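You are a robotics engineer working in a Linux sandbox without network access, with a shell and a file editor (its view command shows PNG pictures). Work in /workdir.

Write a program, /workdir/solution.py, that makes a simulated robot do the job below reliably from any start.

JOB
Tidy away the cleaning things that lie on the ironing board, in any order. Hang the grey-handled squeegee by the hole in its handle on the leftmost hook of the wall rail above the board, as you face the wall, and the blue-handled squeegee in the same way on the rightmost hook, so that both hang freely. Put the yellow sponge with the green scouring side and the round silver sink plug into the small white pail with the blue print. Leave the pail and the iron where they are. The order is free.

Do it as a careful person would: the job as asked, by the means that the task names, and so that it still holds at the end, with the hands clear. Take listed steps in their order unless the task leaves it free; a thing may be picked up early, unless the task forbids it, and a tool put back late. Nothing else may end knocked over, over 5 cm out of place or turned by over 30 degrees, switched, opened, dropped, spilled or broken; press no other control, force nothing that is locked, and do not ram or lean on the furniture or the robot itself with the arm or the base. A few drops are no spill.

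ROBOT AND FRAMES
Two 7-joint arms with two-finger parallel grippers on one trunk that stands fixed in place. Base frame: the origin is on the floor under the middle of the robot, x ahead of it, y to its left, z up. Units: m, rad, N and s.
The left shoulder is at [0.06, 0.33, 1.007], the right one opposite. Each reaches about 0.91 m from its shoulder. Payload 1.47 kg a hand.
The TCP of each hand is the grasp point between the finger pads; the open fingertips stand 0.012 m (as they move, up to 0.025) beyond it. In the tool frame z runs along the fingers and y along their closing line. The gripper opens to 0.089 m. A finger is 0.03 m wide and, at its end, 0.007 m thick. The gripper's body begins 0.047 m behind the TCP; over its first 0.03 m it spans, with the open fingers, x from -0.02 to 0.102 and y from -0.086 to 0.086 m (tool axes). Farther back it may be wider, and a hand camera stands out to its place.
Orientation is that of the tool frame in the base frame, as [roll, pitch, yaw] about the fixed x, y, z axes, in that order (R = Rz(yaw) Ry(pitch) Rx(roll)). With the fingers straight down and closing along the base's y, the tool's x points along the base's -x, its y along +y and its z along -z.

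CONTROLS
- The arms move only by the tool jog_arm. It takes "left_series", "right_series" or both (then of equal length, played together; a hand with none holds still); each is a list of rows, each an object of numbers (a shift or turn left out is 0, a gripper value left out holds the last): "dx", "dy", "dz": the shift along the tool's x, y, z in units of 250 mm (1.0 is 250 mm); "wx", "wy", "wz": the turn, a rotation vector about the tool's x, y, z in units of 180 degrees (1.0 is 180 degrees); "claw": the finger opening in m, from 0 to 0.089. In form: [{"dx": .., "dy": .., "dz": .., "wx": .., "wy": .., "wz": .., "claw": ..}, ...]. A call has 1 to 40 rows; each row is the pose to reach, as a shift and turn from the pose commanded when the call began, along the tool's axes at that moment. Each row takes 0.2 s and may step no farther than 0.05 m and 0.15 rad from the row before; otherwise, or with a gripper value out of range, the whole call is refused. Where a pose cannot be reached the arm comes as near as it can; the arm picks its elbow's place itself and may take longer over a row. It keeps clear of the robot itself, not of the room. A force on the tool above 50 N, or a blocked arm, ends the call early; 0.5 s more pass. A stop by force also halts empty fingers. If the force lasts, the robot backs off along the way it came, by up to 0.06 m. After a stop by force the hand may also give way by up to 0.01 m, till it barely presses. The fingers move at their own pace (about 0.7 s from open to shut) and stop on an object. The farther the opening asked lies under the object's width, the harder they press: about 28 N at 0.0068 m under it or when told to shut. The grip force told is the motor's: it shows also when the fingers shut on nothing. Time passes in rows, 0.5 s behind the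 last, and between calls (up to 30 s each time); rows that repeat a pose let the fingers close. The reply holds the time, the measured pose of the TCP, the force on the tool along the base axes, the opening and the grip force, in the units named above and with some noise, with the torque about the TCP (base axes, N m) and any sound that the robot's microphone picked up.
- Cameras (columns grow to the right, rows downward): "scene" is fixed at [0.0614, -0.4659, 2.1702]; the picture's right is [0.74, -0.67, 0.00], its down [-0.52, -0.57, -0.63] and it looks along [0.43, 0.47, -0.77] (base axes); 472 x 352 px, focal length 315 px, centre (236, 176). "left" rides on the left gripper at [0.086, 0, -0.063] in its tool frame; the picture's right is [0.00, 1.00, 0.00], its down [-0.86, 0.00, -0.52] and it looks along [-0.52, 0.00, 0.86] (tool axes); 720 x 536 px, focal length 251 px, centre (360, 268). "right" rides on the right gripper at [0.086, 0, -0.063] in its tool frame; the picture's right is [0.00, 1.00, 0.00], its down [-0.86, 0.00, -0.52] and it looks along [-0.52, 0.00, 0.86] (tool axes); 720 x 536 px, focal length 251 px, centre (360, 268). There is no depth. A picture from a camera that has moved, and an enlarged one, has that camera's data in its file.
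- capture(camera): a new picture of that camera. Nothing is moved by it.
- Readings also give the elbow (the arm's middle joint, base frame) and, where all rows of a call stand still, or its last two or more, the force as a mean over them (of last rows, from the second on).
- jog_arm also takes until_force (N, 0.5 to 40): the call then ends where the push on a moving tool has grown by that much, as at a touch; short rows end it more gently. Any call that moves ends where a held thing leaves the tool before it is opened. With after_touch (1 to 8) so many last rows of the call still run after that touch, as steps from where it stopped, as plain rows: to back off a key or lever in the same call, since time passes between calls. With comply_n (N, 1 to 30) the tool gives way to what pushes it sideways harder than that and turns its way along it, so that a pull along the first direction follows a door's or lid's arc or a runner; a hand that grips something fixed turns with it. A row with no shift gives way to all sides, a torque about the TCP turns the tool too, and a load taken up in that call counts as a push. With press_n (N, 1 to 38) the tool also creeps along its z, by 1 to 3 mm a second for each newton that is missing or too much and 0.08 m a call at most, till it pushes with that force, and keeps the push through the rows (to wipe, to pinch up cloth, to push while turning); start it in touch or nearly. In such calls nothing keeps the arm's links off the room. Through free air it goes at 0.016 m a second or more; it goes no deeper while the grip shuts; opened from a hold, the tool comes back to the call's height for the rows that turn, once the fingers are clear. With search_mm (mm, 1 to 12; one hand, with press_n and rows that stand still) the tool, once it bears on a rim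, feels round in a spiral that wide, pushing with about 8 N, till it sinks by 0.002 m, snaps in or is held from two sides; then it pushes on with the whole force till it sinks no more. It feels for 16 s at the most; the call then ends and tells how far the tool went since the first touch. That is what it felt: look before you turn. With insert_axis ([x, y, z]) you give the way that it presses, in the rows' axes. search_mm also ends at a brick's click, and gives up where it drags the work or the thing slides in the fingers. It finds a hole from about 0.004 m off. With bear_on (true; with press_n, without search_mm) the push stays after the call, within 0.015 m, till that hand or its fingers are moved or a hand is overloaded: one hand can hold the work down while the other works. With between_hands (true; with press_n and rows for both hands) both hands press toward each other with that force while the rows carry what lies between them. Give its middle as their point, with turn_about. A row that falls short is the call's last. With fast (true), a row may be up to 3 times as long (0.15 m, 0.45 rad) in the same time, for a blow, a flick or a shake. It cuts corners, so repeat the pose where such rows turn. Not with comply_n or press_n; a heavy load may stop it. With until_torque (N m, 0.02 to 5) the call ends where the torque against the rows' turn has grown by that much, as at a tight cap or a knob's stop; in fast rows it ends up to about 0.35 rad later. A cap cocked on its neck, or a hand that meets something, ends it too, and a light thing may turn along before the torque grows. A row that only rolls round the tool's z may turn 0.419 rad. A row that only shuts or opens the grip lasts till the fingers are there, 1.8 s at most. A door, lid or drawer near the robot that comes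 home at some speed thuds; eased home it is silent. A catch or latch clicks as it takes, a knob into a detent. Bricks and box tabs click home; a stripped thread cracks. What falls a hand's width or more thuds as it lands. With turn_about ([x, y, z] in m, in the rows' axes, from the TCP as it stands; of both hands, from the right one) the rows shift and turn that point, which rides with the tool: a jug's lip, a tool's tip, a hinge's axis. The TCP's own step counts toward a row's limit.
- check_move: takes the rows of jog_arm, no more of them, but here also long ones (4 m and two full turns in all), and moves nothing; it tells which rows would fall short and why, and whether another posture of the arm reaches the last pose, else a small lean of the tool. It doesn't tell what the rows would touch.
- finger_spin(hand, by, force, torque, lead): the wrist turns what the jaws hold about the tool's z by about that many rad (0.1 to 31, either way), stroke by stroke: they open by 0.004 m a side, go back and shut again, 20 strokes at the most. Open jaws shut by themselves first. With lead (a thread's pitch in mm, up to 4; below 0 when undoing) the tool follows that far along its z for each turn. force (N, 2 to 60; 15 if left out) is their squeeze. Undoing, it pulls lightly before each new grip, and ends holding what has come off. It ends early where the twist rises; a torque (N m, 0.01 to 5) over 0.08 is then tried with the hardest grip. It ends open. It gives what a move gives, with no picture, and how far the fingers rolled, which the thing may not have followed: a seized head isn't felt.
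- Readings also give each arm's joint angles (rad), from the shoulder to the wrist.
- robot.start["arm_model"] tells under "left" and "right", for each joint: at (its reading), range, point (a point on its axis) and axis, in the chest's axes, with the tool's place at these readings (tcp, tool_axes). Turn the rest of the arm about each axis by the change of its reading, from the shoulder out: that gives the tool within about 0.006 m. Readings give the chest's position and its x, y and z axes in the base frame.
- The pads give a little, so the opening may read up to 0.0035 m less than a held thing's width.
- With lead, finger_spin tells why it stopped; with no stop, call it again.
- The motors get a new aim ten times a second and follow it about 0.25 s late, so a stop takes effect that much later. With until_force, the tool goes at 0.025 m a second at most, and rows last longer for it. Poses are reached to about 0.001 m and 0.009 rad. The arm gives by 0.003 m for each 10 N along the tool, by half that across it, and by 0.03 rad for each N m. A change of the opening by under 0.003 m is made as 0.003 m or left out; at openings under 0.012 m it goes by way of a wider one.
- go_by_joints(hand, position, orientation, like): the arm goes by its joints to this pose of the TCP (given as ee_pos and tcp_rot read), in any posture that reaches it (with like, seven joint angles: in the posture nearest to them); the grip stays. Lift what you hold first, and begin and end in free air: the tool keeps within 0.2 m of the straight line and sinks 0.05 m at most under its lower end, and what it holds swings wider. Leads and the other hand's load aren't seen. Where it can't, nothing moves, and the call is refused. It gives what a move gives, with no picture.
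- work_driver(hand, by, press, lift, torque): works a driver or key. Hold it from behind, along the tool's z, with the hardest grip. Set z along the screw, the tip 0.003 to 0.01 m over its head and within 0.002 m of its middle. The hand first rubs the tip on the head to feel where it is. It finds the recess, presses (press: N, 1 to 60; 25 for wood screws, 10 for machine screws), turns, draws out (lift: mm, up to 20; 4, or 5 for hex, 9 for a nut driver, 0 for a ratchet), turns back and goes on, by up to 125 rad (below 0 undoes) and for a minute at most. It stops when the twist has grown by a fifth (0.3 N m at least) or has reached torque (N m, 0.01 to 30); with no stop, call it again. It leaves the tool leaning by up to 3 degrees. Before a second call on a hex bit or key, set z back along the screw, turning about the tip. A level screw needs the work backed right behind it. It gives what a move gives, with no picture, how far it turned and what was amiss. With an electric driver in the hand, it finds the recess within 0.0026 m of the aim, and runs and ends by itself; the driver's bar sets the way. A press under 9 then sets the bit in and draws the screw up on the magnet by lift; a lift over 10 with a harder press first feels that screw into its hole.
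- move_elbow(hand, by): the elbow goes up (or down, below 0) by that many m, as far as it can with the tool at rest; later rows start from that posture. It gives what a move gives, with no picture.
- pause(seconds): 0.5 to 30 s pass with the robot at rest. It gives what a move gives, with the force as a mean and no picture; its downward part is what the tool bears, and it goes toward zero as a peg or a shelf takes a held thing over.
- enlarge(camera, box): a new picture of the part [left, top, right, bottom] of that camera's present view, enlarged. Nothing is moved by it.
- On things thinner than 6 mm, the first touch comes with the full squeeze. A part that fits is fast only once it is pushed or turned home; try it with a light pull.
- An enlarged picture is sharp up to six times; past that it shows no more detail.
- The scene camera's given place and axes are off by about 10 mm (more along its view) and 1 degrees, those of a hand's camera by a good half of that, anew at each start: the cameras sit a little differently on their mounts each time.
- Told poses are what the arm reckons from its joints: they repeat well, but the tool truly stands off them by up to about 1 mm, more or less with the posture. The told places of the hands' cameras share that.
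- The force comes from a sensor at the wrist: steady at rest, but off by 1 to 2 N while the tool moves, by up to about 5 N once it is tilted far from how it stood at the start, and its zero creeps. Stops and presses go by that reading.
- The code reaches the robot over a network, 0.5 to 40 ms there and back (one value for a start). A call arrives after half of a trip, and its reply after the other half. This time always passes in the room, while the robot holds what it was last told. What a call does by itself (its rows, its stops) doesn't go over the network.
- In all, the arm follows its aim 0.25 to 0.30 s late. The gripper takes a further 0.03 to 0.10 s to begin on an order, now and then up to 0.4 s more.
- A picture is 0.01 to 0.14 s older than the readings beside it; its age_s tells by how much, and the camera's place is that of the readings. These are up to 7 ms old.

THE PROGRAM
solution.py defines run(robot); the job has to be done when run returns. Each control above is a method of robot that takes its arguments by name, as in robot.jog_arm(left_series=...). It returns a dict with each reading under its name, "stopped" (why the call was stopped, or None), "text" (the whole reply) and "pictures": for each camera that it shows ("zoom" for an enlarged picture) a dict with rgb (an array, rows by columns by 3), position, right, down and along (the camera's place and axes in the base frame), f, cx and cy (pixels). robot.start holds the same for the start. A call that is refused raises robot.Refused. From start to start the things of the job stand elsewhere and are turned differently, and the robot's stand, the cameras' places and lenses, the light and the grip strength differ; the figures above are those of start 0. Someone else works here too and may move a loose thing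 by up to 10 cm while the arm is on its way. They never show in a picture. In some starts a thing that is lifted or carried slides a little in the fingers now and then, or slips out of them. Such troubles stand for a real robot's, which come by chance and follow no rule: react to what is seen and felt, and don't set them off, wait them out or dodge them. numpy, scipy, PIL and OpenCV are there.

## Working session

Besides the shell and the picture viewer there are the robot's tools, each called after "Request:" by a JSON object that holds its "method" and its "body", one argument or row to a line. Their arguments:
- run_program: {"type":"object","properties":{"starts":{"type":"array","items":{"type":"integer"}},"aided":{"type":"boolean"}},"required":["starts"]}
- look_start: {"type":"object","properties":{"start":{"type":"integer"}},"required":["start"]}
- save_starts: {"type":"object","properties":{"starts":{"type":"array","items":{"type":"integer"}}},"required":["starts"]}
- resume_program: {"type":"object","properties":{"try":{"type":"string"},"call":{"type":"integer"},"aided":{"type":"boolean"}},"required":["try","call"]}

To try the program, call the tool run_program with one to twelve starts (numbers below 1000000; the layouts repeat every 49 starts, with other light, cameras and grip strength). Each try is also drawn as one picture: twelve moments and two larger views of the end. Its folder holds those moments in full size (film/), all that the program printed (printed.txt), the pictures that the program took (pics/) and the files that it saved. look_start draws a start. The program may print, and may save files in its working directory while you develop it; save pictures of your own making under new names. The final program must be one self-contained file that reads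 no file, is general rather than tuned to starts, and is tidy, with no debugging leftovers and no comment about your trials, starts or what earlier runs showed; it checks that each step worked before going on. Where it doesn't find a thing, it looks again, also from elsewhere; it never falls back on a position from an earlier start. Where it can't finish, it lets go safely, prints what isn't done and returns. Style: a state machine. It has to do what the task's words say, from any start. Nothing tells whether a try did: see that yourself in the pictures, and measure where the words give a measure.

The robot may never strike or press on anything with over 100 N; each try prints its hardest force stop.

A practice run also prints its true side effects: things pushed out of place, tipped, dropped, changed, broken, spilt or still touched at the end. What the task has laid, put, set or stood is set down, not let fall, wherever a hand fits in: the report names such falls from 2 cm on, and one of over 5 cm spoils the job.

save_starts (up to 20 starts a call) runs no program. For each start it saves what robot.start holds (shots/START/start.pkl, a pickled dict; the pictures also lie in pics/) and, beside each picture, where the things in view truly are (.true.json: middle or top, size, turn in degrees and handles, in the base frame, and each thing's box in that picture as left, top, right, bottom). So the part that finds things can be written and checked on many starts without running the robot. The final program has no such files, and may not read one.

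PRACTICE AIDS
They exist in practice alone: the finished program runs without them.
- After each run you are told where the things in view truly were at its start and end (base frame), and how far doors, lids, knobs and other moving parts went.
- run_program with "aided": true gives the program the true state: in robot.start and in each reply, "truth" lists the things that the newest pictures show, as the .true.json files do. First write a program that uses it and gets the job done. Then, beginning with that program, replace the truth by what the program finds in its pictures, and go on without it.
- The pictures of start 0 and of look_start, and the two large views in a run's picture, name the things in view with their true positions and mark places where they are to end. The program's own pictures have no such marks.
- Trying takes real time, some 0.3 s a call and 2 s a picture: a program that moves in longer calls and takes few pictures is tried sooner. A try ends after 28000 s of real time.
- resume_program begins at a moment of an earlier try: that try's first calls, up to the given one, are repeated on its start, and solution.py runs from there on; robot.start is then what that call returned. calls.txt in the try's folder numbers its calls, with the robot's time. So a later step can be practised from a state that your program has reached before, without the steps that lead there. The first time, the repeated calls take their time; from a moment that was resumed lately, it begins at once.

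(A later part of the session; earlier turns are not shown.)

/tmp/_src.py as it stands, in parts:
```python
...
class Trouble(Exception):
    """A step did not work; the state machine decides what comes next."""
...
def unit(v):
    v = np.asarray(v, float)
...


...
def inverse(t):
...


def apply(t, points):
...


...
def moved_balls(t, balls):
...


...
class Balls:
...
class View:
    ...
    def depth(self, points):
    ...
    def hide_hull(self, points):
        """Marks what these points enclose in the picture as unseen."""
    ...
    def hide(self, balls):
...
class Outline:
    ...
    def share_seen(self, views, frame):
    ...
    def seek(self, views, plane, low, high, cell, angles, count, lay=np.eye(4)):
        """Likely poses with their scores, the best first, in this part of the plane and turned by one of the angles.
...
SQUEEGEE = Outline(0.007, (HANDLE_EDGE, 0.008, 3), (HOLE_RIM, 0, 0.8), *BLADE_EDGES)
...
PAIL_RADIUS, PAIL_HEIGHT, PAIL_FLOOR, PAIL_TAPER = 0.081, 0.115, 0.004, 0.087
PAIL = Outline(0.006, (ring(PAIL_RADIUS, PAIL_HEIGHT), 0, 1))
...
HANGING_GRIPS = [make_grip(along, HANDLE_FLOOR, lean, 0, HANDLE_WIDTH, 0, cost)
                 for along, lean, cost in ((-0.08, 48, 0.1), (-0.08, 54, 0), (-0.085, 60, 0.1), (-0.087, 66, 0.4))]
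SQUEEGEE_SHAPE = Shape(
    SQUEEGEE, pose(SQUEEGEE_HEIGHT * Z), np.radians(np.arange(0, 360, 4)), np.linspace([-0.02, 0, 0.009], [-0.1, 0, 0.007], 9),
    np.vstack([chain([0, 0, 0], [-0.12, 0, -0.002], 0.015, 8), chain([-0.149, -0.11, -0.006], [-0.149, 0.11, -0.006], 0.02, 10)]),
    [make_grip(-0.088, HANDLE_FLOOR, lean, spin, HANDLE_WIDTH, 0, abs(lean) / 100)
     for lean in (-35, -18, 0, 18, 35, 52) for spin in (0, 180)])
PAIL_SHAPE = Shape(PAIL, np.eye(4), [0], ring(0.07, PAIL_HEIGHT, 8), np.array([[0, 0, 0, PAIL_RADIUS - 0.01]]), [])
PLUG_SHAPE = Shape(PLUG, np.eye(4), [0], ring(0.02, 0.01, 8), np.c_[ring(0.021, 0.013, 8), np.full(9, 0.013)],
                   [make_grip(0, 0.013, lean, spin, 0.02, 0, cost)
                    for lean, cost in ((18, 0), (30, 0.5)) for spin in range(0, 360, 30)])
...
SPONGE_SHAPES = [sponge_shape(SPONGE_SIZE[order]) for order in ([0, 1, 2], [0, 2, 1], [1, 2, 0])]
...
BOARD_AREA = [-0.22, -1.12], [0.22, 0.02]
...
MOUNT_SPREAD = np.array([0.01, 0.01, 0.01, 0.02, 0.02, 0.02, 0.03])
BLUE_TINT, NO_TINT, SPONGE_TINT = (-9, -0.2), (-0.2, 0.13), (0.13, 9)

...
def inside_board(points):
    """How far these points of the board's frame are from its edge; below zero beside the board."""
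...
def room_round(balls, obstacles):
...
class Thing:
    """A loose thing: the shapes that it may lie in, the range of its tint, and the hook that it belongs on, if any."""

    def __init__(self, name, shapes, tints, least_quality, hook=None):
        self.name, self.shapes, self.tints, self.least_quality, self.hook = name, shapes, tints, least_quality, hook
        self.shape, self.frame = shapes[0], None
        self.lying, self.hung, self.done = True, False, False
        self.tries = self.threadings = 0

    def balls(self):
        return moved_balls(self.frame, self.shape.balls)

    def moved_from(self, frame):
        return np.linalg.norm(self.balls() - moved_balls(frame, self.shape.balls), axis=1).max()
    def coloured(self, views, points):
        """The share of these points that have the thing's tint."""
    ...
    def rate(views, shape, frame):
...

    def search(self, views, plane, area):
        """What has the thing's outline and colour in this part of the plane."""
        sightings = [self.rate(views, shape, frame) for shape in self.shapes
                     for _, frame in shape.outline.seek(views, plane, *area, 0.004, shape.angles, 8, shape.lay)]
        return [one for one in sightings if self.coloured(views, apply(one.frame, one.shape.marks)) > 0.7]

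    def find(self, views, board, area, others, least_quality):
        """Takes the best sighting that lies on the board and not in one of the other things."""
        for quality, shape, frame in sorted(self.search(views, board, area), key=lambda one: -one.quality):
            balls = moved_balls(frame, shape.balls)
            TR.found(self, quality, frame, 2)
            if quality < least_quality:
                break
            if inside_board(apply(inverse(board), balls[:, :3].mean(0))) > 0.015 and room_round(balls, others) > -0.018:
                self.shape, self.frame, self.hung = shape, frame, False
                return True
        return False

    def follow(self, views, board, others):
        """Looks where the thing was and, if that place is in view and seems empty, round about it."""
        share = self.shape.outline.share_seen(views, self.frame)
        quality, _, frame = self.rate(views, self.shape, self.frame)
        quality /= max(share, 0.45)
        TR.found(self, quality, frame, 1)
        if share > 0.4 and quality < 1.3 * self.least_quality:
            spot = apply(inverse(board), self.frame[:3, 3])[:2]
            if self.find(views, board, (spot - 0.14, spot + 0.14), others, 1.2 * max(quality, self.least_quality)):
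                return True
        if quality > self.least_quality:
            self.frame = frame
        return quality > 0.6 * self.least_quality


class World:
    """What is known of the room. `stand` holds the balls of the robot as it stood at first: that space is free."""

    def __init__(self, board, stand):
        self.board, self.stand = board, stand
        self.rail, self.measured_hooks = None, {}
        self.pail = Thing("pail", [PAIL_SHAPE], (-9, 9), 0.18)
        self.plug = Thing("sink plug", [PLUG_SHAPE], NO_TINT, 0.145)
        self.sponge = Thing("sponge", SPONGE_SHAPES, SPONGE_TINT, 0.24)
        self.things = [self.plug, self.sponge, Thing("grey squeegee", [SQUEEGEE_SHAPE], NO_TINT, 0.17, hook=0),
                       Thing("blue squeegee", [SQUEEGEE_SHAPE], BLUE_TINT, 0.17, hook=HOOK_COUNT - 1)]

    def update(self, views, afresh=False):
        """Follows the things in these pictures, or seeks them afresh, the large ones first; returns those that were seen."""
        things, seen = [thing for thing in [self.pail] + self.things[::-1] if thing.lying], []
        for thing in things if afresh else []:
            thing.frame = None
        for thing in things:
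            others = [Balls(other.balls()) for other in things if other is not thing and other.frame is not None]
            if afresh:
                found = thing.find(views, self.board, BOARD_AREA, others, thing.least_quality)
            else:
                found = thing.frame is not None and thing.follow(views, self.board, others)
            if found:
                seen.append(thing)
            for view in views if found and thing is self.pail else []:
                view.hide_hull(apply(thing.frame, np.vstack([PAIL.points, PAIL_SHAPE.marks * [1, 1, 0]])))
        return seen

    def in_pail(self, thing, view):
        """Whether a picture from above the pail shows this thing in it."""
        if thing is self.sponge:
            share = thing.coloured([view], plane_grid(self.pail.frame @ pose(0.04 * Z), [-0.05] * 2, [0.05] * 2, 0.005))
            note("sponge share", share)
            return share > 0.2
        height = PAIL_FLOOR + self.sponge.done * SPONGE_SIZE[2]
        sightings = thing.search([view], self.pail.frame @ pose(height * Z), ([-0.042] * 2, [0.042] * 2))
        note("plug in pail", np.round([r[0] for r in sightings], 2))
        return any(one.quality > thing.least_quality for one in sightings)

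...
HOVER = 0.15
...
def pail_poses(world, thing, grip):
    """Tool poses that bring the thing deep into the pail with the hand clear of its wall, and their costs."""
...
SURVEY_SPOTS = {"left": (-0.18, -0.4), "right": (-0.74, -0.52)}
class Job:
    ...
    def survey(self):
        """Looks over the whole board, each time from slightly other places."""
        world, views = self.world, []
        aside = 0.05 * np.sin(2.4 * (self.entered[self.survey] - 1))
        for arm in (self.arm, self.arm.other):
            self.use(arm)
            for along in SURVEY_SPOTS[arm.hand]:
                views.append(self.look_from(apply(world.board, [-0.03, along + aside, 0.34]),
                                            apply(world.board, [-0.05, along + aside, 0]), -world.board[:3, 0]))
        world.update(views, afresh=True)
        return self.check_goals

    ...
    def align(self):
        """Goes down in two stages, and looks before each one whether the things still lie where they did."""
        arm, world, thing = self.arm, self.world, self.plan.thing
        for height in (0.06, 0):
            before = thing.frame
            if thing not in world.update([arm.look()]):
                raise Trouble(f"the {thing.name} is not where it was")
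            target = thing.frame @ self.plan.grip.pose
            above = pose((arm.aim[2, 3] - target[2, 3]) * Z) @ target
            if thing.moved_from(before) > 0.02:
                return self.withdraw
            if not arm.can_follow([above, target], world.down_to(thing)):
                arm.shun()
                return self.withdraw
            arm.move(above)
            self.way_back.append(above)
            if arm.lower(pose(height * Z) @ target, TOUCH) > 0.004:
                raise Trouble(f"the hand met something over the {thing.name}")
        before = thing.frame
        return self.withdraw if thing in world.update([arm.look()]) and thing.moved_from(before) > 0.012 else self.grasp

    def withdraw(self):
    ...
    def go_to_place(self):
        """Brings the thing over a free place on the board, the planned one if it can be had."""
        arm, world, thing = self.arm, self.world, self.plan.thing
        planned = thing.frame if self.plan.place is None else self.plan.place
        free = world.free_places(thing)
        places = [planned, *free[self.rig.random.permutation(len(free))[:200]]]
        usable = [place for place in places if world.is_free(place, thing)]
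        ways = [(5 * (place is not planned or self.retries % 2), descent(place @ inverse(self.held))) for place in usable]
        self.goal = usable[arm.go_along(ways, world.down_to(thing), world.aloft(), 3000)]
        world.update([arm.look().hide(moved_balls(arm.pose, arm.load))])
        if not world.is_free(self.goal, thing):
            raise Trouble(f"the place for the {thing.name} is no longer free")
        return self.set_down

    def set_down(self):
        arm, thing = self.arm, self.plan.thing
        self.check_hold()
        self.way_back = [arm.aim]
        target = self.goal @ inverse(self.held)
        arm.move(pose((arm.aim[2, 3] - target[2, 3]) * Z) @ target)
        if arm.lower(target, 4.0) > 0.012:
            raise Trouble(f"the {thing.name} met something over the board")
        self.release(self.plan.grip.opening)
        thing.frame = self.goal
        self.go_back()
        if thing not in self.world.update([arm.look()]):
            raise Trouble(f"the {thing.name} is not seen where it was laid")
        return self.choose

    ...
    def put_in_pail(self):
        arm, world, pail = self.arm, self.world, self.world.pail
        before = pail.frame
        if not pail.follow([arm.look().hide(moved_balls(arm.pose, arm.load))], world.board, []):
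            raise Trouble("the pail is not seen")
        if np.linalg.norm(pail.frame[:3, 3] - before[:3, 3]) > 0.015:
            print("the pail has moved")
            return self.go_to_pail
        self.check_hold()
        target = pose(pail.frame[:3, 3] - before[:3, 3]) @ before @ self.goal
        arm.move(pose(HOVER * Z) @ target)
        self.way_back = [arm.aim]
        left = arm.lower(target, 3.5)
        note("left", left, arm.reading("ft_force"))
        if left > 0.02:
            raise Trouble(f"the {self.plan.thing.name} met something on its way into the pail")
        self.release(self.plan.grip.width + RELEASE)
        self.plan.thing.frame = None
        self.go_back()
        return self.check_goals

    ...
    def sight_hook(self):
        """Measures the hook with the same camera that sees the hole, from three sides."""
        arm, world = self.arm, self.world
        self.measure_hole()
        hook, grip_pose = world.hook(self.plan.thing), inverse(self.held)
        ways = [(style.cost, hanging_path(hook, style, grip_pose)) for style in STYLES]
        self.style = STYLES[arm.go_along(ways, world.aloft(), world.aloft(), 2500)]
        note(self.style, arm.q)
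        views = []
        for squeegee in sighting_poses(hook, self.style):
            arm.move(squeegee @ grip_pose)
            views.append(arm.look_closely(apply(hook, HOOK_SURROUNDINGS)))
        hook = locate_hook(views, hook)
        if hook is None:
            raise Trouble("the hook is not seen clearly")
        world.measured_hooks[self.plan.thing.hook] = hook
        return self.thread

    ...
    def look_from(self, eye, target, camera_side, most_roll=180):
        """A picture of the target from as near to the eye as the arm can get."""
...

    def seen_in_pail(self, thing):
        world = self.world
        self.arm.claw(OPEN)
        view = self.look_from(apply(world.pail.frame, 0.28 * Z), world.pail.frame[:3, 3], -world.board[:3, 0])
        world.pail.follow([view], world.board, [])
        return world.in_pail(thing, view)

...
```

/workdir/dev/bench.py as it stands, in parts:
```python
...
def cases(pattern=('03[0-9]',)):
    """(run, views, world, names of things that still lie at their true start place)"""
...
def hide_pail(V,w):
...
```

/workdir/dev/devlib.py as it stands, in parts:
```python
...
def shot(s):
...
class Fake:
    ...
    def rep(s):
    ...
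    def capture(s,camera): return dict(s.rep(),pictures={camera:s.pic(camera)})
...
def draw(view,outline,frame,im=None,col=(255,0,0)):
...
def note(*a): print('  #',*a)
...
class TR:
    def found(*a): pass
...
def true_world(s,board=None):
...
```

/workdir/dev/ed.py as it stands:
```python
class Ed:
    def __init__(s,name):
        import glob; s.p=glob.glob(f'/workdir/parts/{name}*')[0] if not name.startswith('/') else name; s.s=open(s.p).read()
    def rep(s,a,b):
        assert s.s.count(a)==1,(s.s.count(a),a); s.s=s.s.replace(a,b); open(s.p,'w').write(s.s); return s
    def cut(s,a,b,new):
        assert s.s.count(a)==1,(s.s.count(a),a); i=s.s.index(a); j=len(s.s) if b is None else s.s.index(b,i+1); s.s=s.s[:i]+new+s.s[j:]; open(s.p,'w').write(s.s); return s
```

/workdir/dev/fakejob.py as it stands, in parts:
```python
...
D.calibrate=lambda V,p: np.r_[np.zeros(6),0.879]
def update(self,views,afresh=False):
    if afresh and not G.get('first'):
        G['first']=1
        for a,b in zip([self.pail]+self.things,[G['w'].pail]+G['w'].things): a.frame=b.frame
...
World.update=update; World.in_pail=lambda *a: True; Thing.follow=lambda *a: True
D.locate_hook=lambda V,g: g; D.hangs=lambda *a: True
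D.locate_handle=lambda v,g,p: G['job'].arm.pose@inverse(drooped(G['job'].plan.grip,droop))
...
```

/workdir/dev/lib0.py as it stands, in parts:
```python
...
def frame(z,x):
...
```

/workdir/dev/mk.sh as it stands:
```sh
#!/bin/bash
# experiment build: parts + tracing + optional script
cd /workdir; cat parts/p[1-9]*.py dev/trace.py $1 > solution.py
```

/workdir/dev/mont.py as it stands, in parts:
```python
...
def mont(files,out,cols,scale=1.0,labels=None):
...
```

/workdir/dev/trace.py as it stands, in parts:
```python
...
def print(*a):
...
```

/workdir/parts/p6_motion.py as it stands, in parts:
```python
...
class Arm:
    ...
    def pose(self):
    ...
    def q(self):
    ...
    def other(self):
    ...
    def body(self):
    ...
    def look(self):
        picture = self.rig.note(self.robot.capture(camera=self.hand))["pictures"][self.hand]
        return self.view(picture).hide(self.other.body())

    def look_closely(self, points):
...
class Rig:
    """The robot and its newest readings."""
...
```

Request:
{"method": "run_program", "body": {
  "starts": [237,230,236,212]
}}

```text
start 237: the program ran to its end; ended at 562 s after 414 calls; force stops 0; side effects: none; picture: runs/034_start237/film.png
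truly, at the start (base frame, m): plug middle [0.317, -0.12, 0.893], turned -12.0 degrees; yogurt pail middle [0.612, -0.138, 0.937], turned -135.0 degrees; squeegee middle [0.779, 0.042, 0.892], turned 94.0 degrees; left laundry hook rail hook top [0.7, -0.276, 1.555], turned -135.0 degrees; squeegee middle [0.421, -0.295, 0.892], turned 31.0 degrees; right laundry hook rail hook top [0.346, -0.629, 1.555], turned -135.0 degrees; sponge middle [0.672, 0.236, 0.895], turned -148.0 degrees; pail handle middle [0.578, -0.105, 0.949], turned to -0.0 degrees (shut 0.0, open 200.0)
truly, at the end (base frame, m): yogurt pail middle [0.612, -0.138, 0.937], turned -135.0 degrees; squeegee middle [0.696, -0.272, 1.472], turned 44.0 degrees; left laundry hook rail hook top [0.7, -0.276, 1.555], turned -135.0 degrees; squeegee middle [0.343, -0.626, 1.472], turned 45.0 degrees; right laundry hook rail hook top [0.346, -0.629, 1.555], turned -135.0 degrees; sponge middle [0.606, -0.146, 0.913], turned 122.0 degrees
truly, parts that move: pail handle turns from 0 (shut) to 200 (open) degrees: -0 at the start, -0 to -0 on the way, -0 at the end; iron heat dial turns from 0 (shut) to 270 (open) degrees: 0 at the start, 0 to 0 on the way, 0 at the end
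all is tidied away

start 230: the program ran to its end; ended at 527 s after 386 calls; force stops 0; side effects: none; picture: runs/034_start230/film.png
truly, at the start (base frame, m): plug middle [0.259, -0.13, 0.893], turned -90.0 degrees; yogurt pail middle [0.449, -0.05, 0.937], turned -90.0 degrees; squeegee middle [0.313, 0.223, 0.892], turned -63.0 degrees; left laundry hook rail hook top [0.79, 0.1, 1.555], turned -90.0 degrees; squeegee middle [0.379, -0.28, 0.892], turned -90.0 degrees; right laundry hook rail hook top [0.79, -0.4, 1.555], turned -90.0 degrees; sponge middle [0.245, -0.019, 0.895], turned -53.0 degrees; iron heat dial middle [0.394, 0.479, 0.939], turned to 0.0 degrees (shut 0.0, open 270.0); iron middle [0.379, 0.479, 0.936], turned 0.0 degrees; pail handle middle [0.402, -0.05, 0.949], turned to -0.0 degrees (shut 0.0, open 200.0)
truly, at the end (base frame, m): plug middle [0.425, -0.037, 0.897], turned -179.0 degrees; yogurt pail middle [0.449, -0.05, 0.937], turned -90.0 degrees; squeegee middle [0.785, 0.1, 1.472], turned 88.0 degrees; left laundry hook rail hook top [0.79, 0.1, 1.555], turned -90.0 degrees; squeegee middle [0.785, -0.4, 1.472], turned 90.0 degrees; right laundry hook rail hook top [0.79, -0.4, 1.555], turned -90.0 degrees; sponge middle [0.46, -0.046, 0.914], turned -122.0 degrees; iron middle [0.379, 0.479, 0.936], turned 0.0 degrees
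truly, parts that move: iron heat dial turns from 0 (shut) to 270 (open) degrees: 0 at the start, 0 to 0 on the way, 0 at the end; pail handle turns from 0 (shut) to 200 (open) degrees: -0 at the start, -0 to -0 on the way, -0 at the end
all is tidied away

start 236: the program ran to its end; ended at 670 s after 481 calls; force stops 0; side effects: none; picture: runs/034_start236/film.png
truly, at the start (base frame, m): plug middle [0.31, -0.041, 0.893], turned -126.0 degrees; yogurt pail middle [0.54, 0.154, 0.937], turned 146.0 degrees; squeegee middle [0.449, 0.434, 0.892], turned 111.0 degrees; left laundry hook rail hook top [0.69, 0.1, 1.555], turned -90.0 degrees; squeegee middle [0.519, -0.154, 0.892], turned 7.0 degrees; right laundry hook rail hook top [0.69, -0.4, 1.555], turned -90.0 degrees; sponge middle [0.355, 0.166, 0.895], turned 180.0 degrees; wool wash bottle middle [0.506, 0.557, 1.465], turned -117.0 degrees; pail handle middle [0.567, 0.193, 0.949], turned to -0.0 degrees (shut 0.0, open 200.0); wool wash bottle middle [0.602, 0.556, 1.465], turned -98.0 degrees; cedar balls box middle [0.497, 0.668, 1.43], turned -93.0 degrees
truly, at the end (base frame, m): plug middle [0.549, 0.182, 0.897], turned 93.0 degrees; yogurt pail middle [0.535, 0.157, 0.937], turned 145.0 degrees; squeegee middle [0.685, 0.1, 1.472], turned 89.0 degrees; left laundry hook rail hook top [0.69, 0.1, 1.555], turned -90.0 degrees; squeegee middle [0.685, -0.4, 1.472], turned 89.0 degrees; right laundry hook rail hook top [0.69, -0.4, 1.555], turned -90.0 degrees; sponge middle [0.528, 0.165, 0.919], turned 47.0 degrees; cedar balls box middle [0.497, 0.668, 1.43], turned -93.0 degrees; wool wash bottle middle [0.506, 0.557, 1.465], turned -117.0 degrees
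truly, parts that move: pail handle turns from 0 (shut) to 200 (open) degrees: -0 at the start, -0 to -0 on the way, -0 at the end; iron heat dial turns from 0 (shut) to 270 (open) degrees: 0 at the start, 0 to 0 on the way, 0 at the end
grasp: the right hand did not get there: stopped in row 4 (right hand): the held thing left the tool; the commanded pose is now the measured one
the blue squeegee has slipped from the hand
all is tidied away

start 212: the program ran to its end; ended at 580 s after 431 calls; force stops 0; side effects: none; picture: runs/034_start212/film.png
truly, at the start (base frame, m): plug middle [0.298, -0.054, 0.893], turned -14.0 degrees; yogurt pail middle [0.48, 0.176, 0.937], turned -90.0 degrees; squeegee middle [0.447, 0.467, 0.892], turned 137.0 degrees; left laundry hook rail hook top [0.64, 0.25, 1.555], turned -90.0 degrees; squeegee middle [0.457, -0.087, 0.892], turned 97.0 degrees; right laundry hook rail hook top [0.64, -0.25, 1.555], turned -90.0 degrees; sponge middle [0.255, 0.238, 0.895], turned 84.0 degrees; pail handle middle [0.433, 0.176, 0.949], turned to -0.0 degrees (shut 0.0, open 200.0)
truly, at the end (base frame, m): yogurt pail middle [0.48, 0.176, 0.937], turned -90.0 degrees; squeegee middle [0.635, 0.25, 1.472], turned 89.0 degrees; left laundry hook rail hook top [0.64, 0.25, 1.555], turned -90.0 degrees; squeegee middle [0.635, -0.25, 1.472], turned 89.0 degrees; right laundry hook rail hook top [0.64, -0.25, 1.555], turned -90.0 degrees; sponge middle [0.48, 0.175, 0.918], turned 85.0 degrees; wool wash bottle middle [0.456, 0.707, 1.465], turned -117.0 degrees; cedar balls box middle [0.447, 0.818, 1.43], turned -93.0 degrees; iron heat dial middle [0.425, 0.705, 0.939], turned to 0.0 degrees (shut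 0.0, open 270.0)
truly, parts that move: pail handle turns from 0 (shut) to 200 (open) degrees: -0 at the start, -0 to -0 on the way, -0 at the end; iron heat dial turns from 0 (shut) to 270 (open) degrees: 0 at the start, 0 to 0 on the way, 0 at the end
grasp: the fingers did not close on the sink plug
all is tidied away
```

```bash
cd /workdir && grep -v "jog\|view\|# guide\|# handle\|# feel" runs/034_start236/log.txt | grep -v "found [bgs]" | cut -c1-150 | head -90; echo ======; grep -v "jog\|# guide\|# handle\|# feel" runs/034_start212/log.txt | cut -c1-150 | sed -n 25,75p
```

```text
> find_board t=0 call 0
> set_up t=0 call 0
> calibrate t=0 call 0
  # calibration 666 6 [  0.3  -0.7  -2.4   6.    2.2  -0.4 878. ] 0.2
> set_up t=41 call 27
> find_rail t=41 call 27
  # rail [0.41 0.42 0.41 0.09 0.1  0.08 0.33 0.35 0.33 0.35 0.33 0.35 0.08 0.08 0.08 0.09 0.06 0.07]
> set_up t=60 call 43
> calibrate t=74 call 47
   JOINT off 0.43 dt 1.6 [ 0.738  0.169 -0.007  1.609 -0.36   1.62   1.808] [ 0.8983  0.0452 -0.2204  1.6304 -0.1973  1.4551  0.9658] [ 0.661  0.04   
  # calibration 340 6 [ -5.3   5.3 -10.4  16.5  -1.3 -11.9 879.5] 0.2
> set_up t=104 call 67
> survey t=104 call 67
    found pail q0.41 [0.5406 0.1514] -0 searched
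> check_goals t=130 call 86
> choose t=130 call 86
> approach t=130 call 86 sink plug right lean 18 cost 0.6 
> align t=145 call 90
    found pail q0.00 [0.5406 0.1515] -0 
    found pail q0.00 [0.5406 0.1515] -0 
    found pail q0.00 [0.5406 0.1515] -0 
> grasp t=154 call 97
  # gap 0.0208 28.3
  # held 0.0208 27.6
> carry t=160 call 101
> go_to_pail t=160 call 101
> put_in_pail t=168 call 107
    found pail q0.40 [0.5405 0.1537] -0 
  # held 0.02 28.5
  # left 0.000697360714470574 [0.6 0.2 1.9]
> check_goals t=185 call 113
    found pail q0.44 [0.5414 0.1532] -0 
  # plug in pail [0.32 0.05 0.07 0.04 0.06 0.08 0.03 0.06]
> choose t=189 call 116
> approach t=189 call 116 sponge right lean -12 cost 1.3 
> align t=200 call 120
    found pail q0.35 [0.5376 0.1527] -0 
    found pail q0.33 [0.5278 0.1566] -0 
    found pail q0.00 [0.5278 0.1567] -0 
> grasp t=209 call 127
  # gap 0.0512 2.5
  # held 0.0508 1.3
> carry t=215 call 132
> go_to_pail t=215 call 132
> put_in_pail t=220 call 133
    found pail q0.12 [0.5342 0.1508] -0 
    found pail q0.19 [0.5411 0.1533] -0 searched
  # held 0.0508 2.0
   stopped: stopped in row 30 (right hand): the force on the tool changed by as much as was asked; the commanded pose now lies on the row's line, as f
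  # left 0.005476620874371174 [0.4 0.  0.4]
> check_goals t=236 call 140
    found pail q0.45 [0.5359 0.1569] -0 
  # sponge share 0.6125
> choose t=241 call 145
> approach t=241 call 145 grey squeegee left lean 60 cost 3.3 
> align t=265 call 157
    found pail q0.38 [0.535 0.156] -0 
    found pail q0.00 [0.5351 0.156 ] -0 
    found pail q0.00 [0.5351 0.156 ] -0 
> grasp t=274 call 164
  # gap 0.0283 28.0
> carry t=279 call 168
> sight_hook t=279 call 168
  # Style(entry=14, spin=-18, last=82, cost=0.4971428571428571) [-0.234 -0.483  0.401  1.847  0.62   0.175 -0.557]
  # hook [0.6889 0.098  1.5547] [-3.4 -2.   0.9] 0.28
> thread t=300 call 186
> swing t=332 call 219
> test_hook t=383 call 271
> let_go t=398 call 288
> check_goals t=404 call 291
  # hangs [ -1.4  -1.1   0.2   1.7  24.  -17.6] 0.28
> choose t=404 call 292
> approach t=404 call 292 blue squeegee right lean 0 cost 2.6 shift
> align t=429 call 302
    found pail q0.41 [0.5383 0.1531] -0 
    found pail q0.00 [0.5383 0.1531] -0 
    found pail q0.00 [0.5383 0.1531] -0 
> grasp t=438 call 309
  # gap 0.0293 28.0
> carry t=443 call 313
> go_to_place t=443 call 313
    found pail q0.00 [0.5383 0.1531] -0 
> set_down t=451 call 315
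    found pail q0.00 [0.5383 0.1531] -0 
> choose t=468 call 321
> approach t=468 call 321 blue squeegee right lean 60 cost 0.9 
> align t=476 call 323
    found pail q0.42 [0.5363 0.1539] -0 
    found pail q0.49 [0.5317 0.1459] -0 
    found pail q0.00 [0.5318 0.1459] -0 
======
> survey t=93 call 63
    view 13
    view 14
    view 15
    view 16
    found pail q0.29 [0.4821 0.1742] -0 searched
    found blue squeegee q0.38 [ 0.5357 -0.0784] 7 searched
    found grey squeegee q0.32 [0.5019 0.5226] 47 searched
    found sponge q0.37 [0.2562 0.2369] 83 searched
    found sink plug q0.18 [ 0.2984 -0.0547] -0 searched
> check_goals t=133 call 83
> choose t=133 call 83
> approach t=133 call 83 sink plug right lean 18 cost 0.6 
> align t=148 call 87
    view 17
    found pail q0.41 [0.484 0.176] -0 
    found blue squeegee q0.37 [ 0.5363 -0.0773] 7 
    found grey squeegee q0.00 [0.5019 0.5226] 47 
    found sponge q0.47 [0.2564 0.2403] 84 
    found sink plug q0.16 [ 0.2994 -0.054 ] -0 
    found sink plug q0.16 [ 0.2994 -0.054 ] -0 searched
    view 18
    found pail q0.00 [0.484 0.176] -0 
    found blue squeegee q0.32 [ 0.5351 -0.0782] 7 
    found grey squeegee q0.00 [0.5019 0.5226] 47 
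    found sponge q0.12 [0.2541 0.2334] 83 
    found sink plug q0.18 [ 0.2991 -0.0547] -0 
    found sink plug q0.18 [ 0.2991 -0.0547] -0 searched
    view 19
    found pail q0.00 [0.484 0.176] -0 
    found blue squeegee q0.20 [ 0.534  -0.0764] 7 
    found grey squeegee q0.00 [0.5019 0.5226] 47 
    found sponge q0.00 [0.2564 0.2404] 84 
    found sink plug q0.03 [ 0.3006 -0.0516] -0 
    found sink plug q0.14 [ 0.1566 -0.1726] -0 searched
> grasp t=157 call 94
  # gap 0.0 21.7
!! grasp: the fingers did not close on the sink plug
> recover t=158 call 95
> set_up t=167 call 98
> survey t=167 call 98
    view 20
    view 21
    view 22
    view 23
    found pail q0.27 [0.4821 0.1743] -0 searched
    found blue squeegee q0.37 [ 0.5361 -0.0781] 7 searched
    found grey squeegee q0.35 [0.5022 0.5227] 47 searched
    found sponge q0.37 [0.2547 0.2368] 84 searched
    found sink plug q0.22 [ 0.2945 -0.1141] -0 searched
> check_goals t=192 call 111
```

```bash
cd /workdir && export OMP_NUM_THREADS=1; cat > dev/b2.py <<'EOF'
from bench import *
ims=[];lab=[]
for s,ns,st,cur,V,w,fresh in cases(('031',)):
    th=w.things[2]
    if s in(124,141) and cur==th.name and st=='align' and th.name in fresh:
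        hide_pail(V,w); t=th.rate(V,th.shape,th.frame); im=draw(V[0],SQUEEGEE,t.frame,col=(0,255,0))
        spot=apply(inverse(w.board),th.frame[:3,3])[:2]
        S=[x for x in th.search(V,w.board,(spot-.14,spot+.14)) if th.moved_from(x.frame)>0.02]
        b=max(S,key=lambda x:x.quality) if S else t; ims.append(draw(V[0],SQUEEGEE,b.frame,im)); lab.append('%d %s true %.2f false %.2f'%(s,ns,t.quality,b.quality))
mont(ims,'view/a.png',3,0.7,lab)
EOF
python3 dev/b2.py
```

```text
(no output)
```

View /workdir/view/a.png

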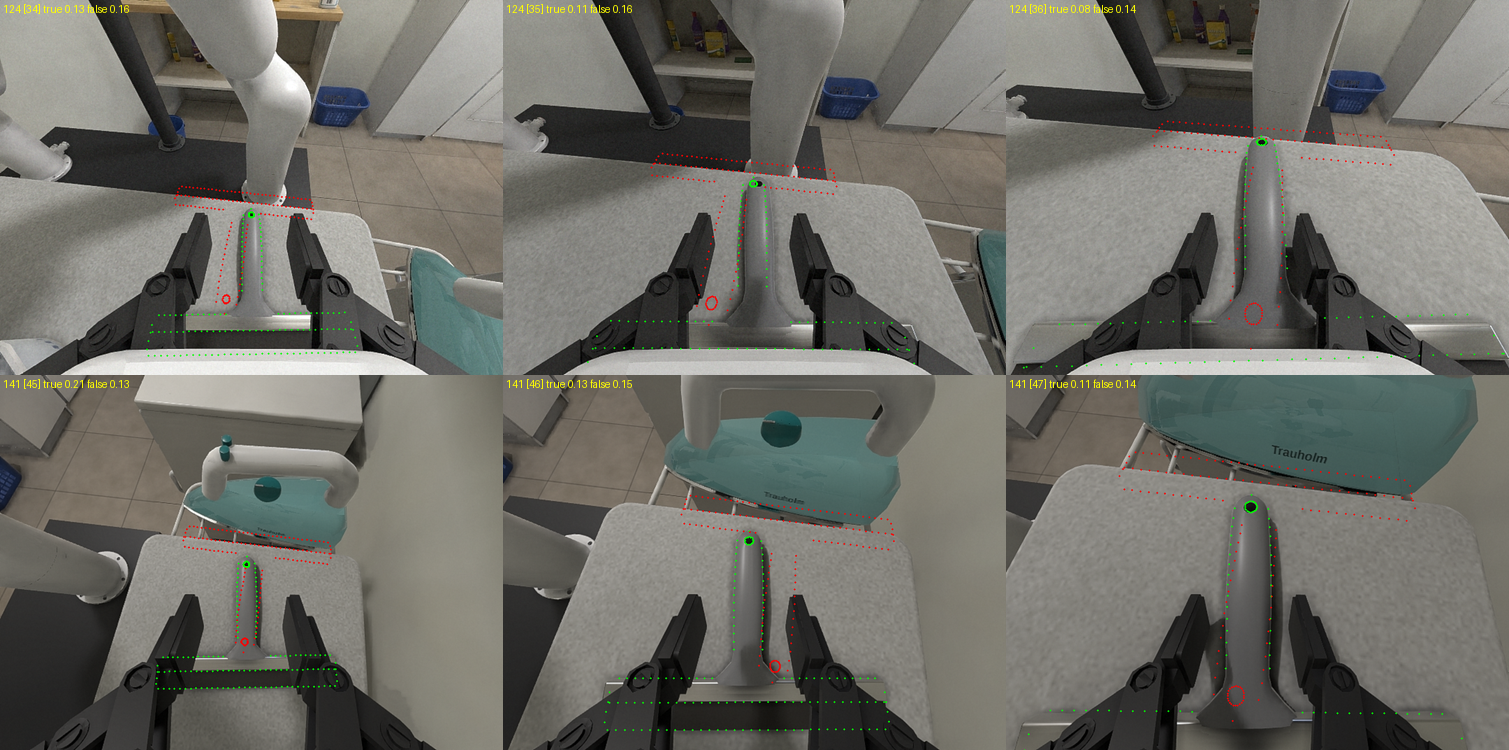

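```bash
cd /workdir && python3 - <<'EOF'
import glob,re,collections
R=collections.defaultdict(list)
for r in sorted(glob.glob('runs/03[14]_start*')):
    cur=None;k=0;st=None
    for l in open(r+'/log.txt'):
        if l.startswith('>'):
            st=l.split()[1];k=0
            if st=='approach': cur=[n for n in('sink plug','sponge','grey squeegee','blue squeegee') if n in l][0]
        if l.strip().startswith('view'): k+=1; first=True
        if st=='align' and 'found '+cur in l and first: first=False; R[cur,k].append(float(re.search(r' q(-?[\d.]+)',l).group(1)))
        if st=='put_in_pail' and 'found pail' in l and first: first=False; R['pail',cur].append(float(re.search(r' q(-?[\d.]+)',l).group(1)))
for k in R: print(k,len(R[k]),sorted(R[k])[:12])
EOF
grep -h "# held 0.05" runs/034*/log.txt | tr '\n' ' '
```

```text
('sink plug', 1) 20 [0.16, 0.16, 0.18, 0.18, 0.18, 0.18, 0.19, 0.2, 0.2, 0.21, 0.22, 0.22]
('sink plug', 2) 18 [0.15, 0.16, 0.18, 0.18, 0.2, 0.2, 0.21, 0.22, 0.22, 0.22, 0.22, 0.23]
('sink plug', 3) 18 [0.03, 0.15, 0.16, 0.17, 0.17, 0.19, 0.2, 0.21, 0.21, 0.22, 0.22, 0.23]
('pail', 'sink plug') 13 [0.29, 0.3, 0.34, 0.34, 0.35, 0.36, 0.38, 0.39, 0.4, 0.4, 0.41, 0.45]
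('sponge', 1) 17 [0.3, 0.35, 0.38, 0.38, 0.38, 0.38, 0.38, 0.41, 0.42, 0.43, 0.43, 0.43]
('sponge', 2) 16 [0.37, 0.39, 0.39, 0.4, 0.4, 0.41, 0.42, 0.42, 0.42, 0.43, 0.44, 0.45]
('sponge', 3) 16 [0.0, 0.37, 0.37, 0.39, 0.4, 0.4, 0.41, 0.42, 0.43, 0.45, 0.47, 0.47]
('pail', 'sponge') 15 [0.12, 0.23, 0.31, 0.32, 0.34, 0.34, 0.34, 0.34, 0.36, 0.36, 0.36, 0.36]
('blue squeegee', 1) 20 [0.26, 0.3, 0.31, 0.32, 0.33, 0.33, 0.33, 0.34, 0.35, 0.35, 0.36, 0.36]
('blue squeegee', 2) 20 [0.18, 0.19, 0.26, 0.27, 0.3, 0.31, 0.31, 0.31, 0.32, 0.33, 0.35, 0.35]
('blue squeegee', 3) 20 [0.21, 0.23, 0.23, 0.26, 0.27, 0.28, 0.28, 0.28, 0.29, 0.29, 0.3, 0.3]
('grey squeegee', 1) 30 [0.09, 0.15, 0.17, 0.24, 0.25, 0.25, 0.27, 0.28, 0.28, 0.29, 0.29, 0.31]
('grey squeegee', 2) 27 [0.13, 0.15, 0.16, 0.16, 0.17, 0.17, 0.18, 0.18, 0.2, 0.21, 0.23, 0.24]
('grey squeegee', 3) 22 [0.14, 0.16, 0.16, 0.17, 0.17, 0.17, 0.17, 0.18, 0.18, 0.18, 0.19, 0.19]
  # held 0.0508 2.0   # held 0.0508 1.6   # held 0.0509 1.9   # held 0.0509 2.1   # held 0.0508 1.3   # held 0.0508 2.0   # held 0.0508 2.2   # held 0.0508 2.5 
```

```bash
cd /workdir && python3 - <<'EOF'
import sys; sys.path.insert(0,'dev')
from ed import Ed
e=Ed('p7')
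e.rep("self.tries = self.threadings = 0","self.sureness = self.tries = self.threadings = 0")
e.cut("    def search(self, views","class World",'''    def search(self, views, plane, area):
        """What has the thing's outline and colour in this part of the plane, the best first."""
        sightings = [self.rate(views, shape, frame) for shape in self.shapes
                     for _, frame in shape.outline.seek(views, plane, *area, 0.004, shape.angles, 8, shape.lay)]
        return sorted((one for one in sightings if self.coloured(views, apply(one.frame, one.shape.marks)) > 0.7),
                      key=lambda one: -one.quality)

    def find(self, views, board, area, others, sureness):
        """Takes the best sighting that is this sure, lies on the board and is not in one of the other things."""
        for quality, shape, frame in self.search(views, board, area):
            balls = moved_balls(frame, shape.balls)
            if inside_board(apply(inverse(board), balls[:, :3].mean(0))) > 0.015 and room_round(balls, others) > -0.018:
                TR.found(self, quality, frame, 2)
                if quality > sureness * self.least_quality:
                    self.shape, self.frame, self.sureness, self.hung = shape, frame, quality / self.least_quality, False
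                return

    def follow(self, view, board, others):
        """Looks where the thing was and, if that place is in view and seems empty, round about it.

        A grazing view does not tell how far away a thing is, and is not used.
        """
        top = apply(self.frame, self.shape.outline.points).mean(0)
        share = self.shape.outline.share_seen([view], self.frame)
        self.sureness = 0
        if share < 0.3 or unit(view.eye - top)[2] < 0.35:
            return
        quality, _, frame = self.rate([view], self.shape, self.frame)
        self.sureness = quality / max(share, 0.45) / self.least_quality
        TR.found(self, self.sureness * self.least_quality, frame, 1)
        if self.sureness > SURE:
            self.frame = frame
        if self.sureness < 1.3 * SURE:
            spot = apply(inverse(board), self.frame[:3, 3])[:2]
            self.find([view], board, (spot - 0.14, spot + 0.14), others, 1.2 * max(self.sureness, SURE))


''')
e.rep('''    """A loose thing: the shapes that it may lie in, the range of its tint, and the hook that it belongs on, if any."""
''','''    """A loose thing: the shapes that it may lie in, the range of its tint, and the hook that it belongs on, if any.

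    Its `sureness` is the quality with which the last look showed it, in units of its least quality.
    """
''')
e.rep("BLUE_TINT, NO_TINT,","SURE, LIKELY = 1.0, 0.55\nBLUE_TINT, NO_TINT,")
e.rep("NO_TINT, 0.145)","NO_TINT, 0.135)")
e.cut("    def update(self, views","    def in_pail",'''    def in_turn(self, views):
        """The things on the board, the large ones first, each with the others as obstacles; the pail hides the rest."""
        things = [thing for thing in [self.pail] + self.things[::-1] if thing.lying]
        for thing in things:
            yield thing, [Balls(other.balls()) for other in things if other is not thing and other.frame is not None]
            for view in views if thing is self.pail and thing.frame is not None else []:
                view.hide_pail(thing.frame)

    def find_all(self, views):
        """Seeks everything afresh; the more often a thing was tried, the fainter a sighting will do."""
        for thing in [self.pail] + self.things:
            thing.frame = None
        for thing, others in self.in_turn(views):
            thing.find(views, self.board, BOARD_AREA, others, SURE - 0.03 * thing.tries)

    def follow_all(self, view):
        for thing, others in self.in_turn([view]):
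            if thing.frame is not None:
                thing.follow(view, self.board, others)

''')
e.rep('''            for view in views if thing is self.pail and thing.frame is not None else []:
                view.hide_pail(thing.frame)
''','''            if thing is self.pail and thing.frame is not None:
                hull = apply(thing.frame, np.vstack([PAIL.points, PAIL_SHAPE.marks * [1, 1, 0]]))
                for view in views:
                    if view.depth(hull).min() > 0:
                        view.hide_hull(hull)
''')
e=Ed('p6')
e.rep('''        picture = self.rig.note(self.robot.capture(camera=self.hand))["pictures"][self.hand]
        return self.view(picture).hide(self.other.body())
''','''        """A picture of what is seen past the fingers, their load and the other arm."""
        picture = self.rig.note(self.robot.capture(camera=self.hand))["pictures"][self.hand]
        return self.view(picture).hide(self.other.body()).hide(moved_balls(self.pose, self.load))
''')
e=Ed('p9')
e.rep('''            for along in SURVEY_SPOTS[arm.hand]:
                views.append(self.look_from(apply(world.board, [-0.03, along + aside, 0.34]),
                                            apply(world.board, [-0.05, along + aside, 0]), -world.board[:3, 0]))
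        world.update(views, afresh=True)
''','''            views += [self.look_down(along + aside) for along in SURVEY_SPOTS[arm.hand]]
        self.world.find_all(views)
''').rep("        world, views = self.world, []\n","        views = []\n")
e.rep('''            if thing not in world.update([arm.look()]):
                raise Trouble(f"the {thing.name} is not where it was")
''','''            self.look_at_thing()
''')
e.rep('''        return self.withdraw if thing in world.update([arm.look()]) and thing.moved_from(before) > 0.012 else self.grasp
''','''        self.look_at_thing()
        return self.withdraw if thing.moved_from(before) > 0.012 else self.grasp
''')
e.rep("        world.update([arm.look().hide(moved_balls(arm.pose, arm.load))])\n","        world.follow_all(arm.look())\n")
e.rep('''        if thing not in self.world.update([arm.look()]):
            raise Trouble(f"the {thing.name} is not seen where it was laid")
''','''        self.look_at_thing()
''')
e.rep('''        if not pail.follow([arm.look().hide(moved_balls(arm.pose, arm.load))], world.board, []):
            raise Trouble("the pail is not seen")
''','''        pail.follow(arm.look(), world.board, [])
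        if pail.sureness < SURE:
            along = apply(inverse(world.board), before[:3, 3])[1]
            pail.find([self.look_down(along + side) for side in (0.18, -0.18)], world.board, BOARD_AREA, [], SURE)
            raise Trouble("the pail is not seen under the hand")
''')
e.rep("world.pail.follow([view], world.board, [])","world.pail.follow(view, world.board, [])")
e.rep('''    def seen_in_pail(''','''    def look_down(self, along):
        board = self.world.board
        return self.look_from(apply(board, [-0.03, along, 0.34]), apply(board, [-0.05, along, 0]), -board[:3, 0])

    def look_at_thing(self):
        self.world.follow_all(self.arm.look())
        if self.plan.thing.sureness < LIKELY:
            raise Trouble(f"the {self.plan.thing.name} is not where it was")

    def seen_in_pail(''')
e=Ed('/workdir/dev/fakejob.py')
e.cut("def update(","D.locate_hook",'''def find_all(self,views):
    for a,b in zip([self.pail]+self.things,[G['w'].pail]+G['w'].things):
        if a.frame is None and not a.done: a.frame=b.frame
        a.sureness=2
World.find_all=find_all; World.in_pail=lambda *a: True; Thing.follow=lambda *a: True
''')
EOF
python3 dev/fakejob.py "[35]"; python3 - <<'EOF'
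import sys; sys.path.insert(0,'/workdir/dev')
from devlib import *
# elevation and share of the target in the three looks, for every grip
d,t=shot(0); rig=Rig(Fake(d,t)); a=rig.arms['right']; v=a.first_view
for name,sh,G in (('sq',SQUEEGEE_SHAPE,SQUEEGEE_SHAPE.grips+HANGING_GRIPS),('plug',PLUG_SHAPE,PLUG_SHAPE.grips[::12]),*(('sp',s,s.grips[::2]) for s in SPONGE_SHAPES)):
    for g in G:
        o=[]
        for h in (0.15,0.06,0):
            f=a.pose@inverse(pose(h*Z)@g.pose); top=apply(f,sh.outline.points).mean(0)
            o+=[unit(v.eye-top)@f[:3,2],sh.outline.share_seen([v],f)]
        print(name,'lean %.0f'%np.degrees(np.arctan2(g.pose[2,0],abs(g.pose[2,2]))),np.round(o,2))
w=true_world(0)
for th in (w.plug,w.sponge):
    for g in th.shape.grips[::2 if th is w.sponge else 12]:
        o=[]
        for c,T in pail_poses(w,th,g)[::12]:
            a.load=moved_balls(inverse(g.pose),th.shape.balls); v=a.look(); f=a.pose@inverse(pose(HOVER*Z)@T)@w.pail.frame
            o+=[unit(v.eye-apply(f,PAIL_HEIGHT*Z))@f[:3,2],PAIL.share_seen([v],f)]
        print(th.name,np.round(o,2))
EOF
```

```text
all is tidied away
35 sink r 18 c0.6 | spon l 25 c2.9 | grey l 54 c1.4 | SHIFT blue r 0 c2.1 | blue r 60 c0.7 calls 338 24s
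sq lean -35 [0.79 0.82 0.52 0.95 0.16 0.86]
sq lean -35 [0.87 0.5  0.64 0.87 0.22 0.7 ]
sq lean -18 [0.85 0.99 0.67 0.99 0.39 0.74]
sq lean -18 [0.92 1.   0.79 1.   0.51 0.75]
sq lean 0 [0.91 1.   0.8  0.84 0.6  0.67]
sq lean 0 [0.96 1.   0.9  1.   0.76 0.86]
sq lean 18 [0.96 0.92 0.91 0.68 0.81 0.63]
sq lean 18 [0.99 1.   0.97 1.   0.94 0.91]
sq lean 35 [0.99 0.78 0.97 0.66 0.94 0.5 ]
sq lean 35 [1.   1.   1.   1.   1.   0.86]
sq lean 52 [1.   0.81 1.   0.66 1.   0.53]
sq lean 52 [1.   1.   0.99 0.89 0.98 0.82]
sq lean 48 [1.   0.81 0.99 0.69 0.98 0.4 ]
sq lean 54 [1.   0.81 1.   0.55 0.99 0.4 ]
sq lean 60 [1.   0.81 1.   0.53 1.   0.44]
sq lean 66 [1.   0.62 1.   0.53 0.99 0.44]
plug lean 18 [0.98 1.   0.95 1.   0.9  1.  ]
plug lean 30 [0.99 1.   0.98 1.   0.97 1.  ]
sp lean 0 [0.93 1.   0.82 1.   0.6  1.  ]
sp lean 12 [0.96 1.   0.9  1.   0.77 1.  ]
sp lean -12 [0.89 1.   0.73 1.   0.43 1.  ]
sp lean 25 [0.98 1.   0.96 1.   0.9  1.  ]
sp lean 25 [1.   1.   0.99 1.   0.97 1.  ]
sp lean 40 [1. 1. 1. 1. 1. 1.]
sp lean 55 [0.99 1.   0.98 1.   0.95 1.  ]
sp lean 0 [0.93 1.   0.83 1.   0.62 1.  ]
sp lean 12 [0.96 1.   0.91 1.   0.79 1.  ]
sp lean -12 [0.9  1.   0.74 1.   0.46 1.  ]
sp lean 25 [0.98 1.   0.96 1.   0.92 1.  ]
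sp lean 25 [1.   1.   0.99 1.   0.98 1.  ]
sp lean 40 [1. 1. 1. 1. 1. 1.]
sp lean 55 [0.99 1.   0.98 1.   0.95 1.  ]
sp lean 0 [0.93 1.   0.83 1.   0.62 1.  ]
sp lean 12 [0.96 1.   0.91 1.   0.79 1.  ]
sp lean -12 [0.9  1.   0.74 1.   0.46 1.  ]
sp lean 25 [0.98 1.   0.96 1.   0.92 1.  ]
sp lean 25 [0.99 1.   0.99 1.   0.96 1.  ]
sp lean 40 [1. 1. 1. 1. 1. 1.]
sp lean 55 [0.99 1.   0.98 1.   0.96 1.  ]
sink plug [0.89 0.81 0.92 0.79 0.94 0.76]
sink plug [0.9  0.86 0.92 0.79 0.91 0.81]
sponge [0.9  0.6  0.91 0.64 0.93 0.67]
sponge [0.9  0.68 0.89 0.65 0.92 0.68]
sponge [0.9  0.55 0.91 0.52 0.93 0.57]
sponge [0.9  0.69 0.91 0.71 0.89 0.71]
sponge [0.91 0.71 0.92 0.7  0.93 0.71]
sponge [0.91 0.71 0.9  0.74 0.94 0.71]
sponge [0.93 0.69 0.95 0.74 0.94 0.74]
```

```bash
cd /workdir && python3 - <<'EOF'
import sys; sys.path.insert(0,'dev')
from ed import Ed
Ed('p7').rep('''        self.sureness = 0
        if share < 0.3 or unit(view.eye - top)[2] < 0.35:
            return
''','''        if share < 0.3 or unit(view.eye - top)[2] < 0.35:
            self.sureness = LIKELY
            return
''').rep("A grazing view does not tell how far away a thing is, and is not used.","A view that misses or only grazes the place tells nothing: the thing is then likely to be there still.")
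EOF
bash dev/mk.sh && python3 -c "import solution"
```

```text
(no output)
```

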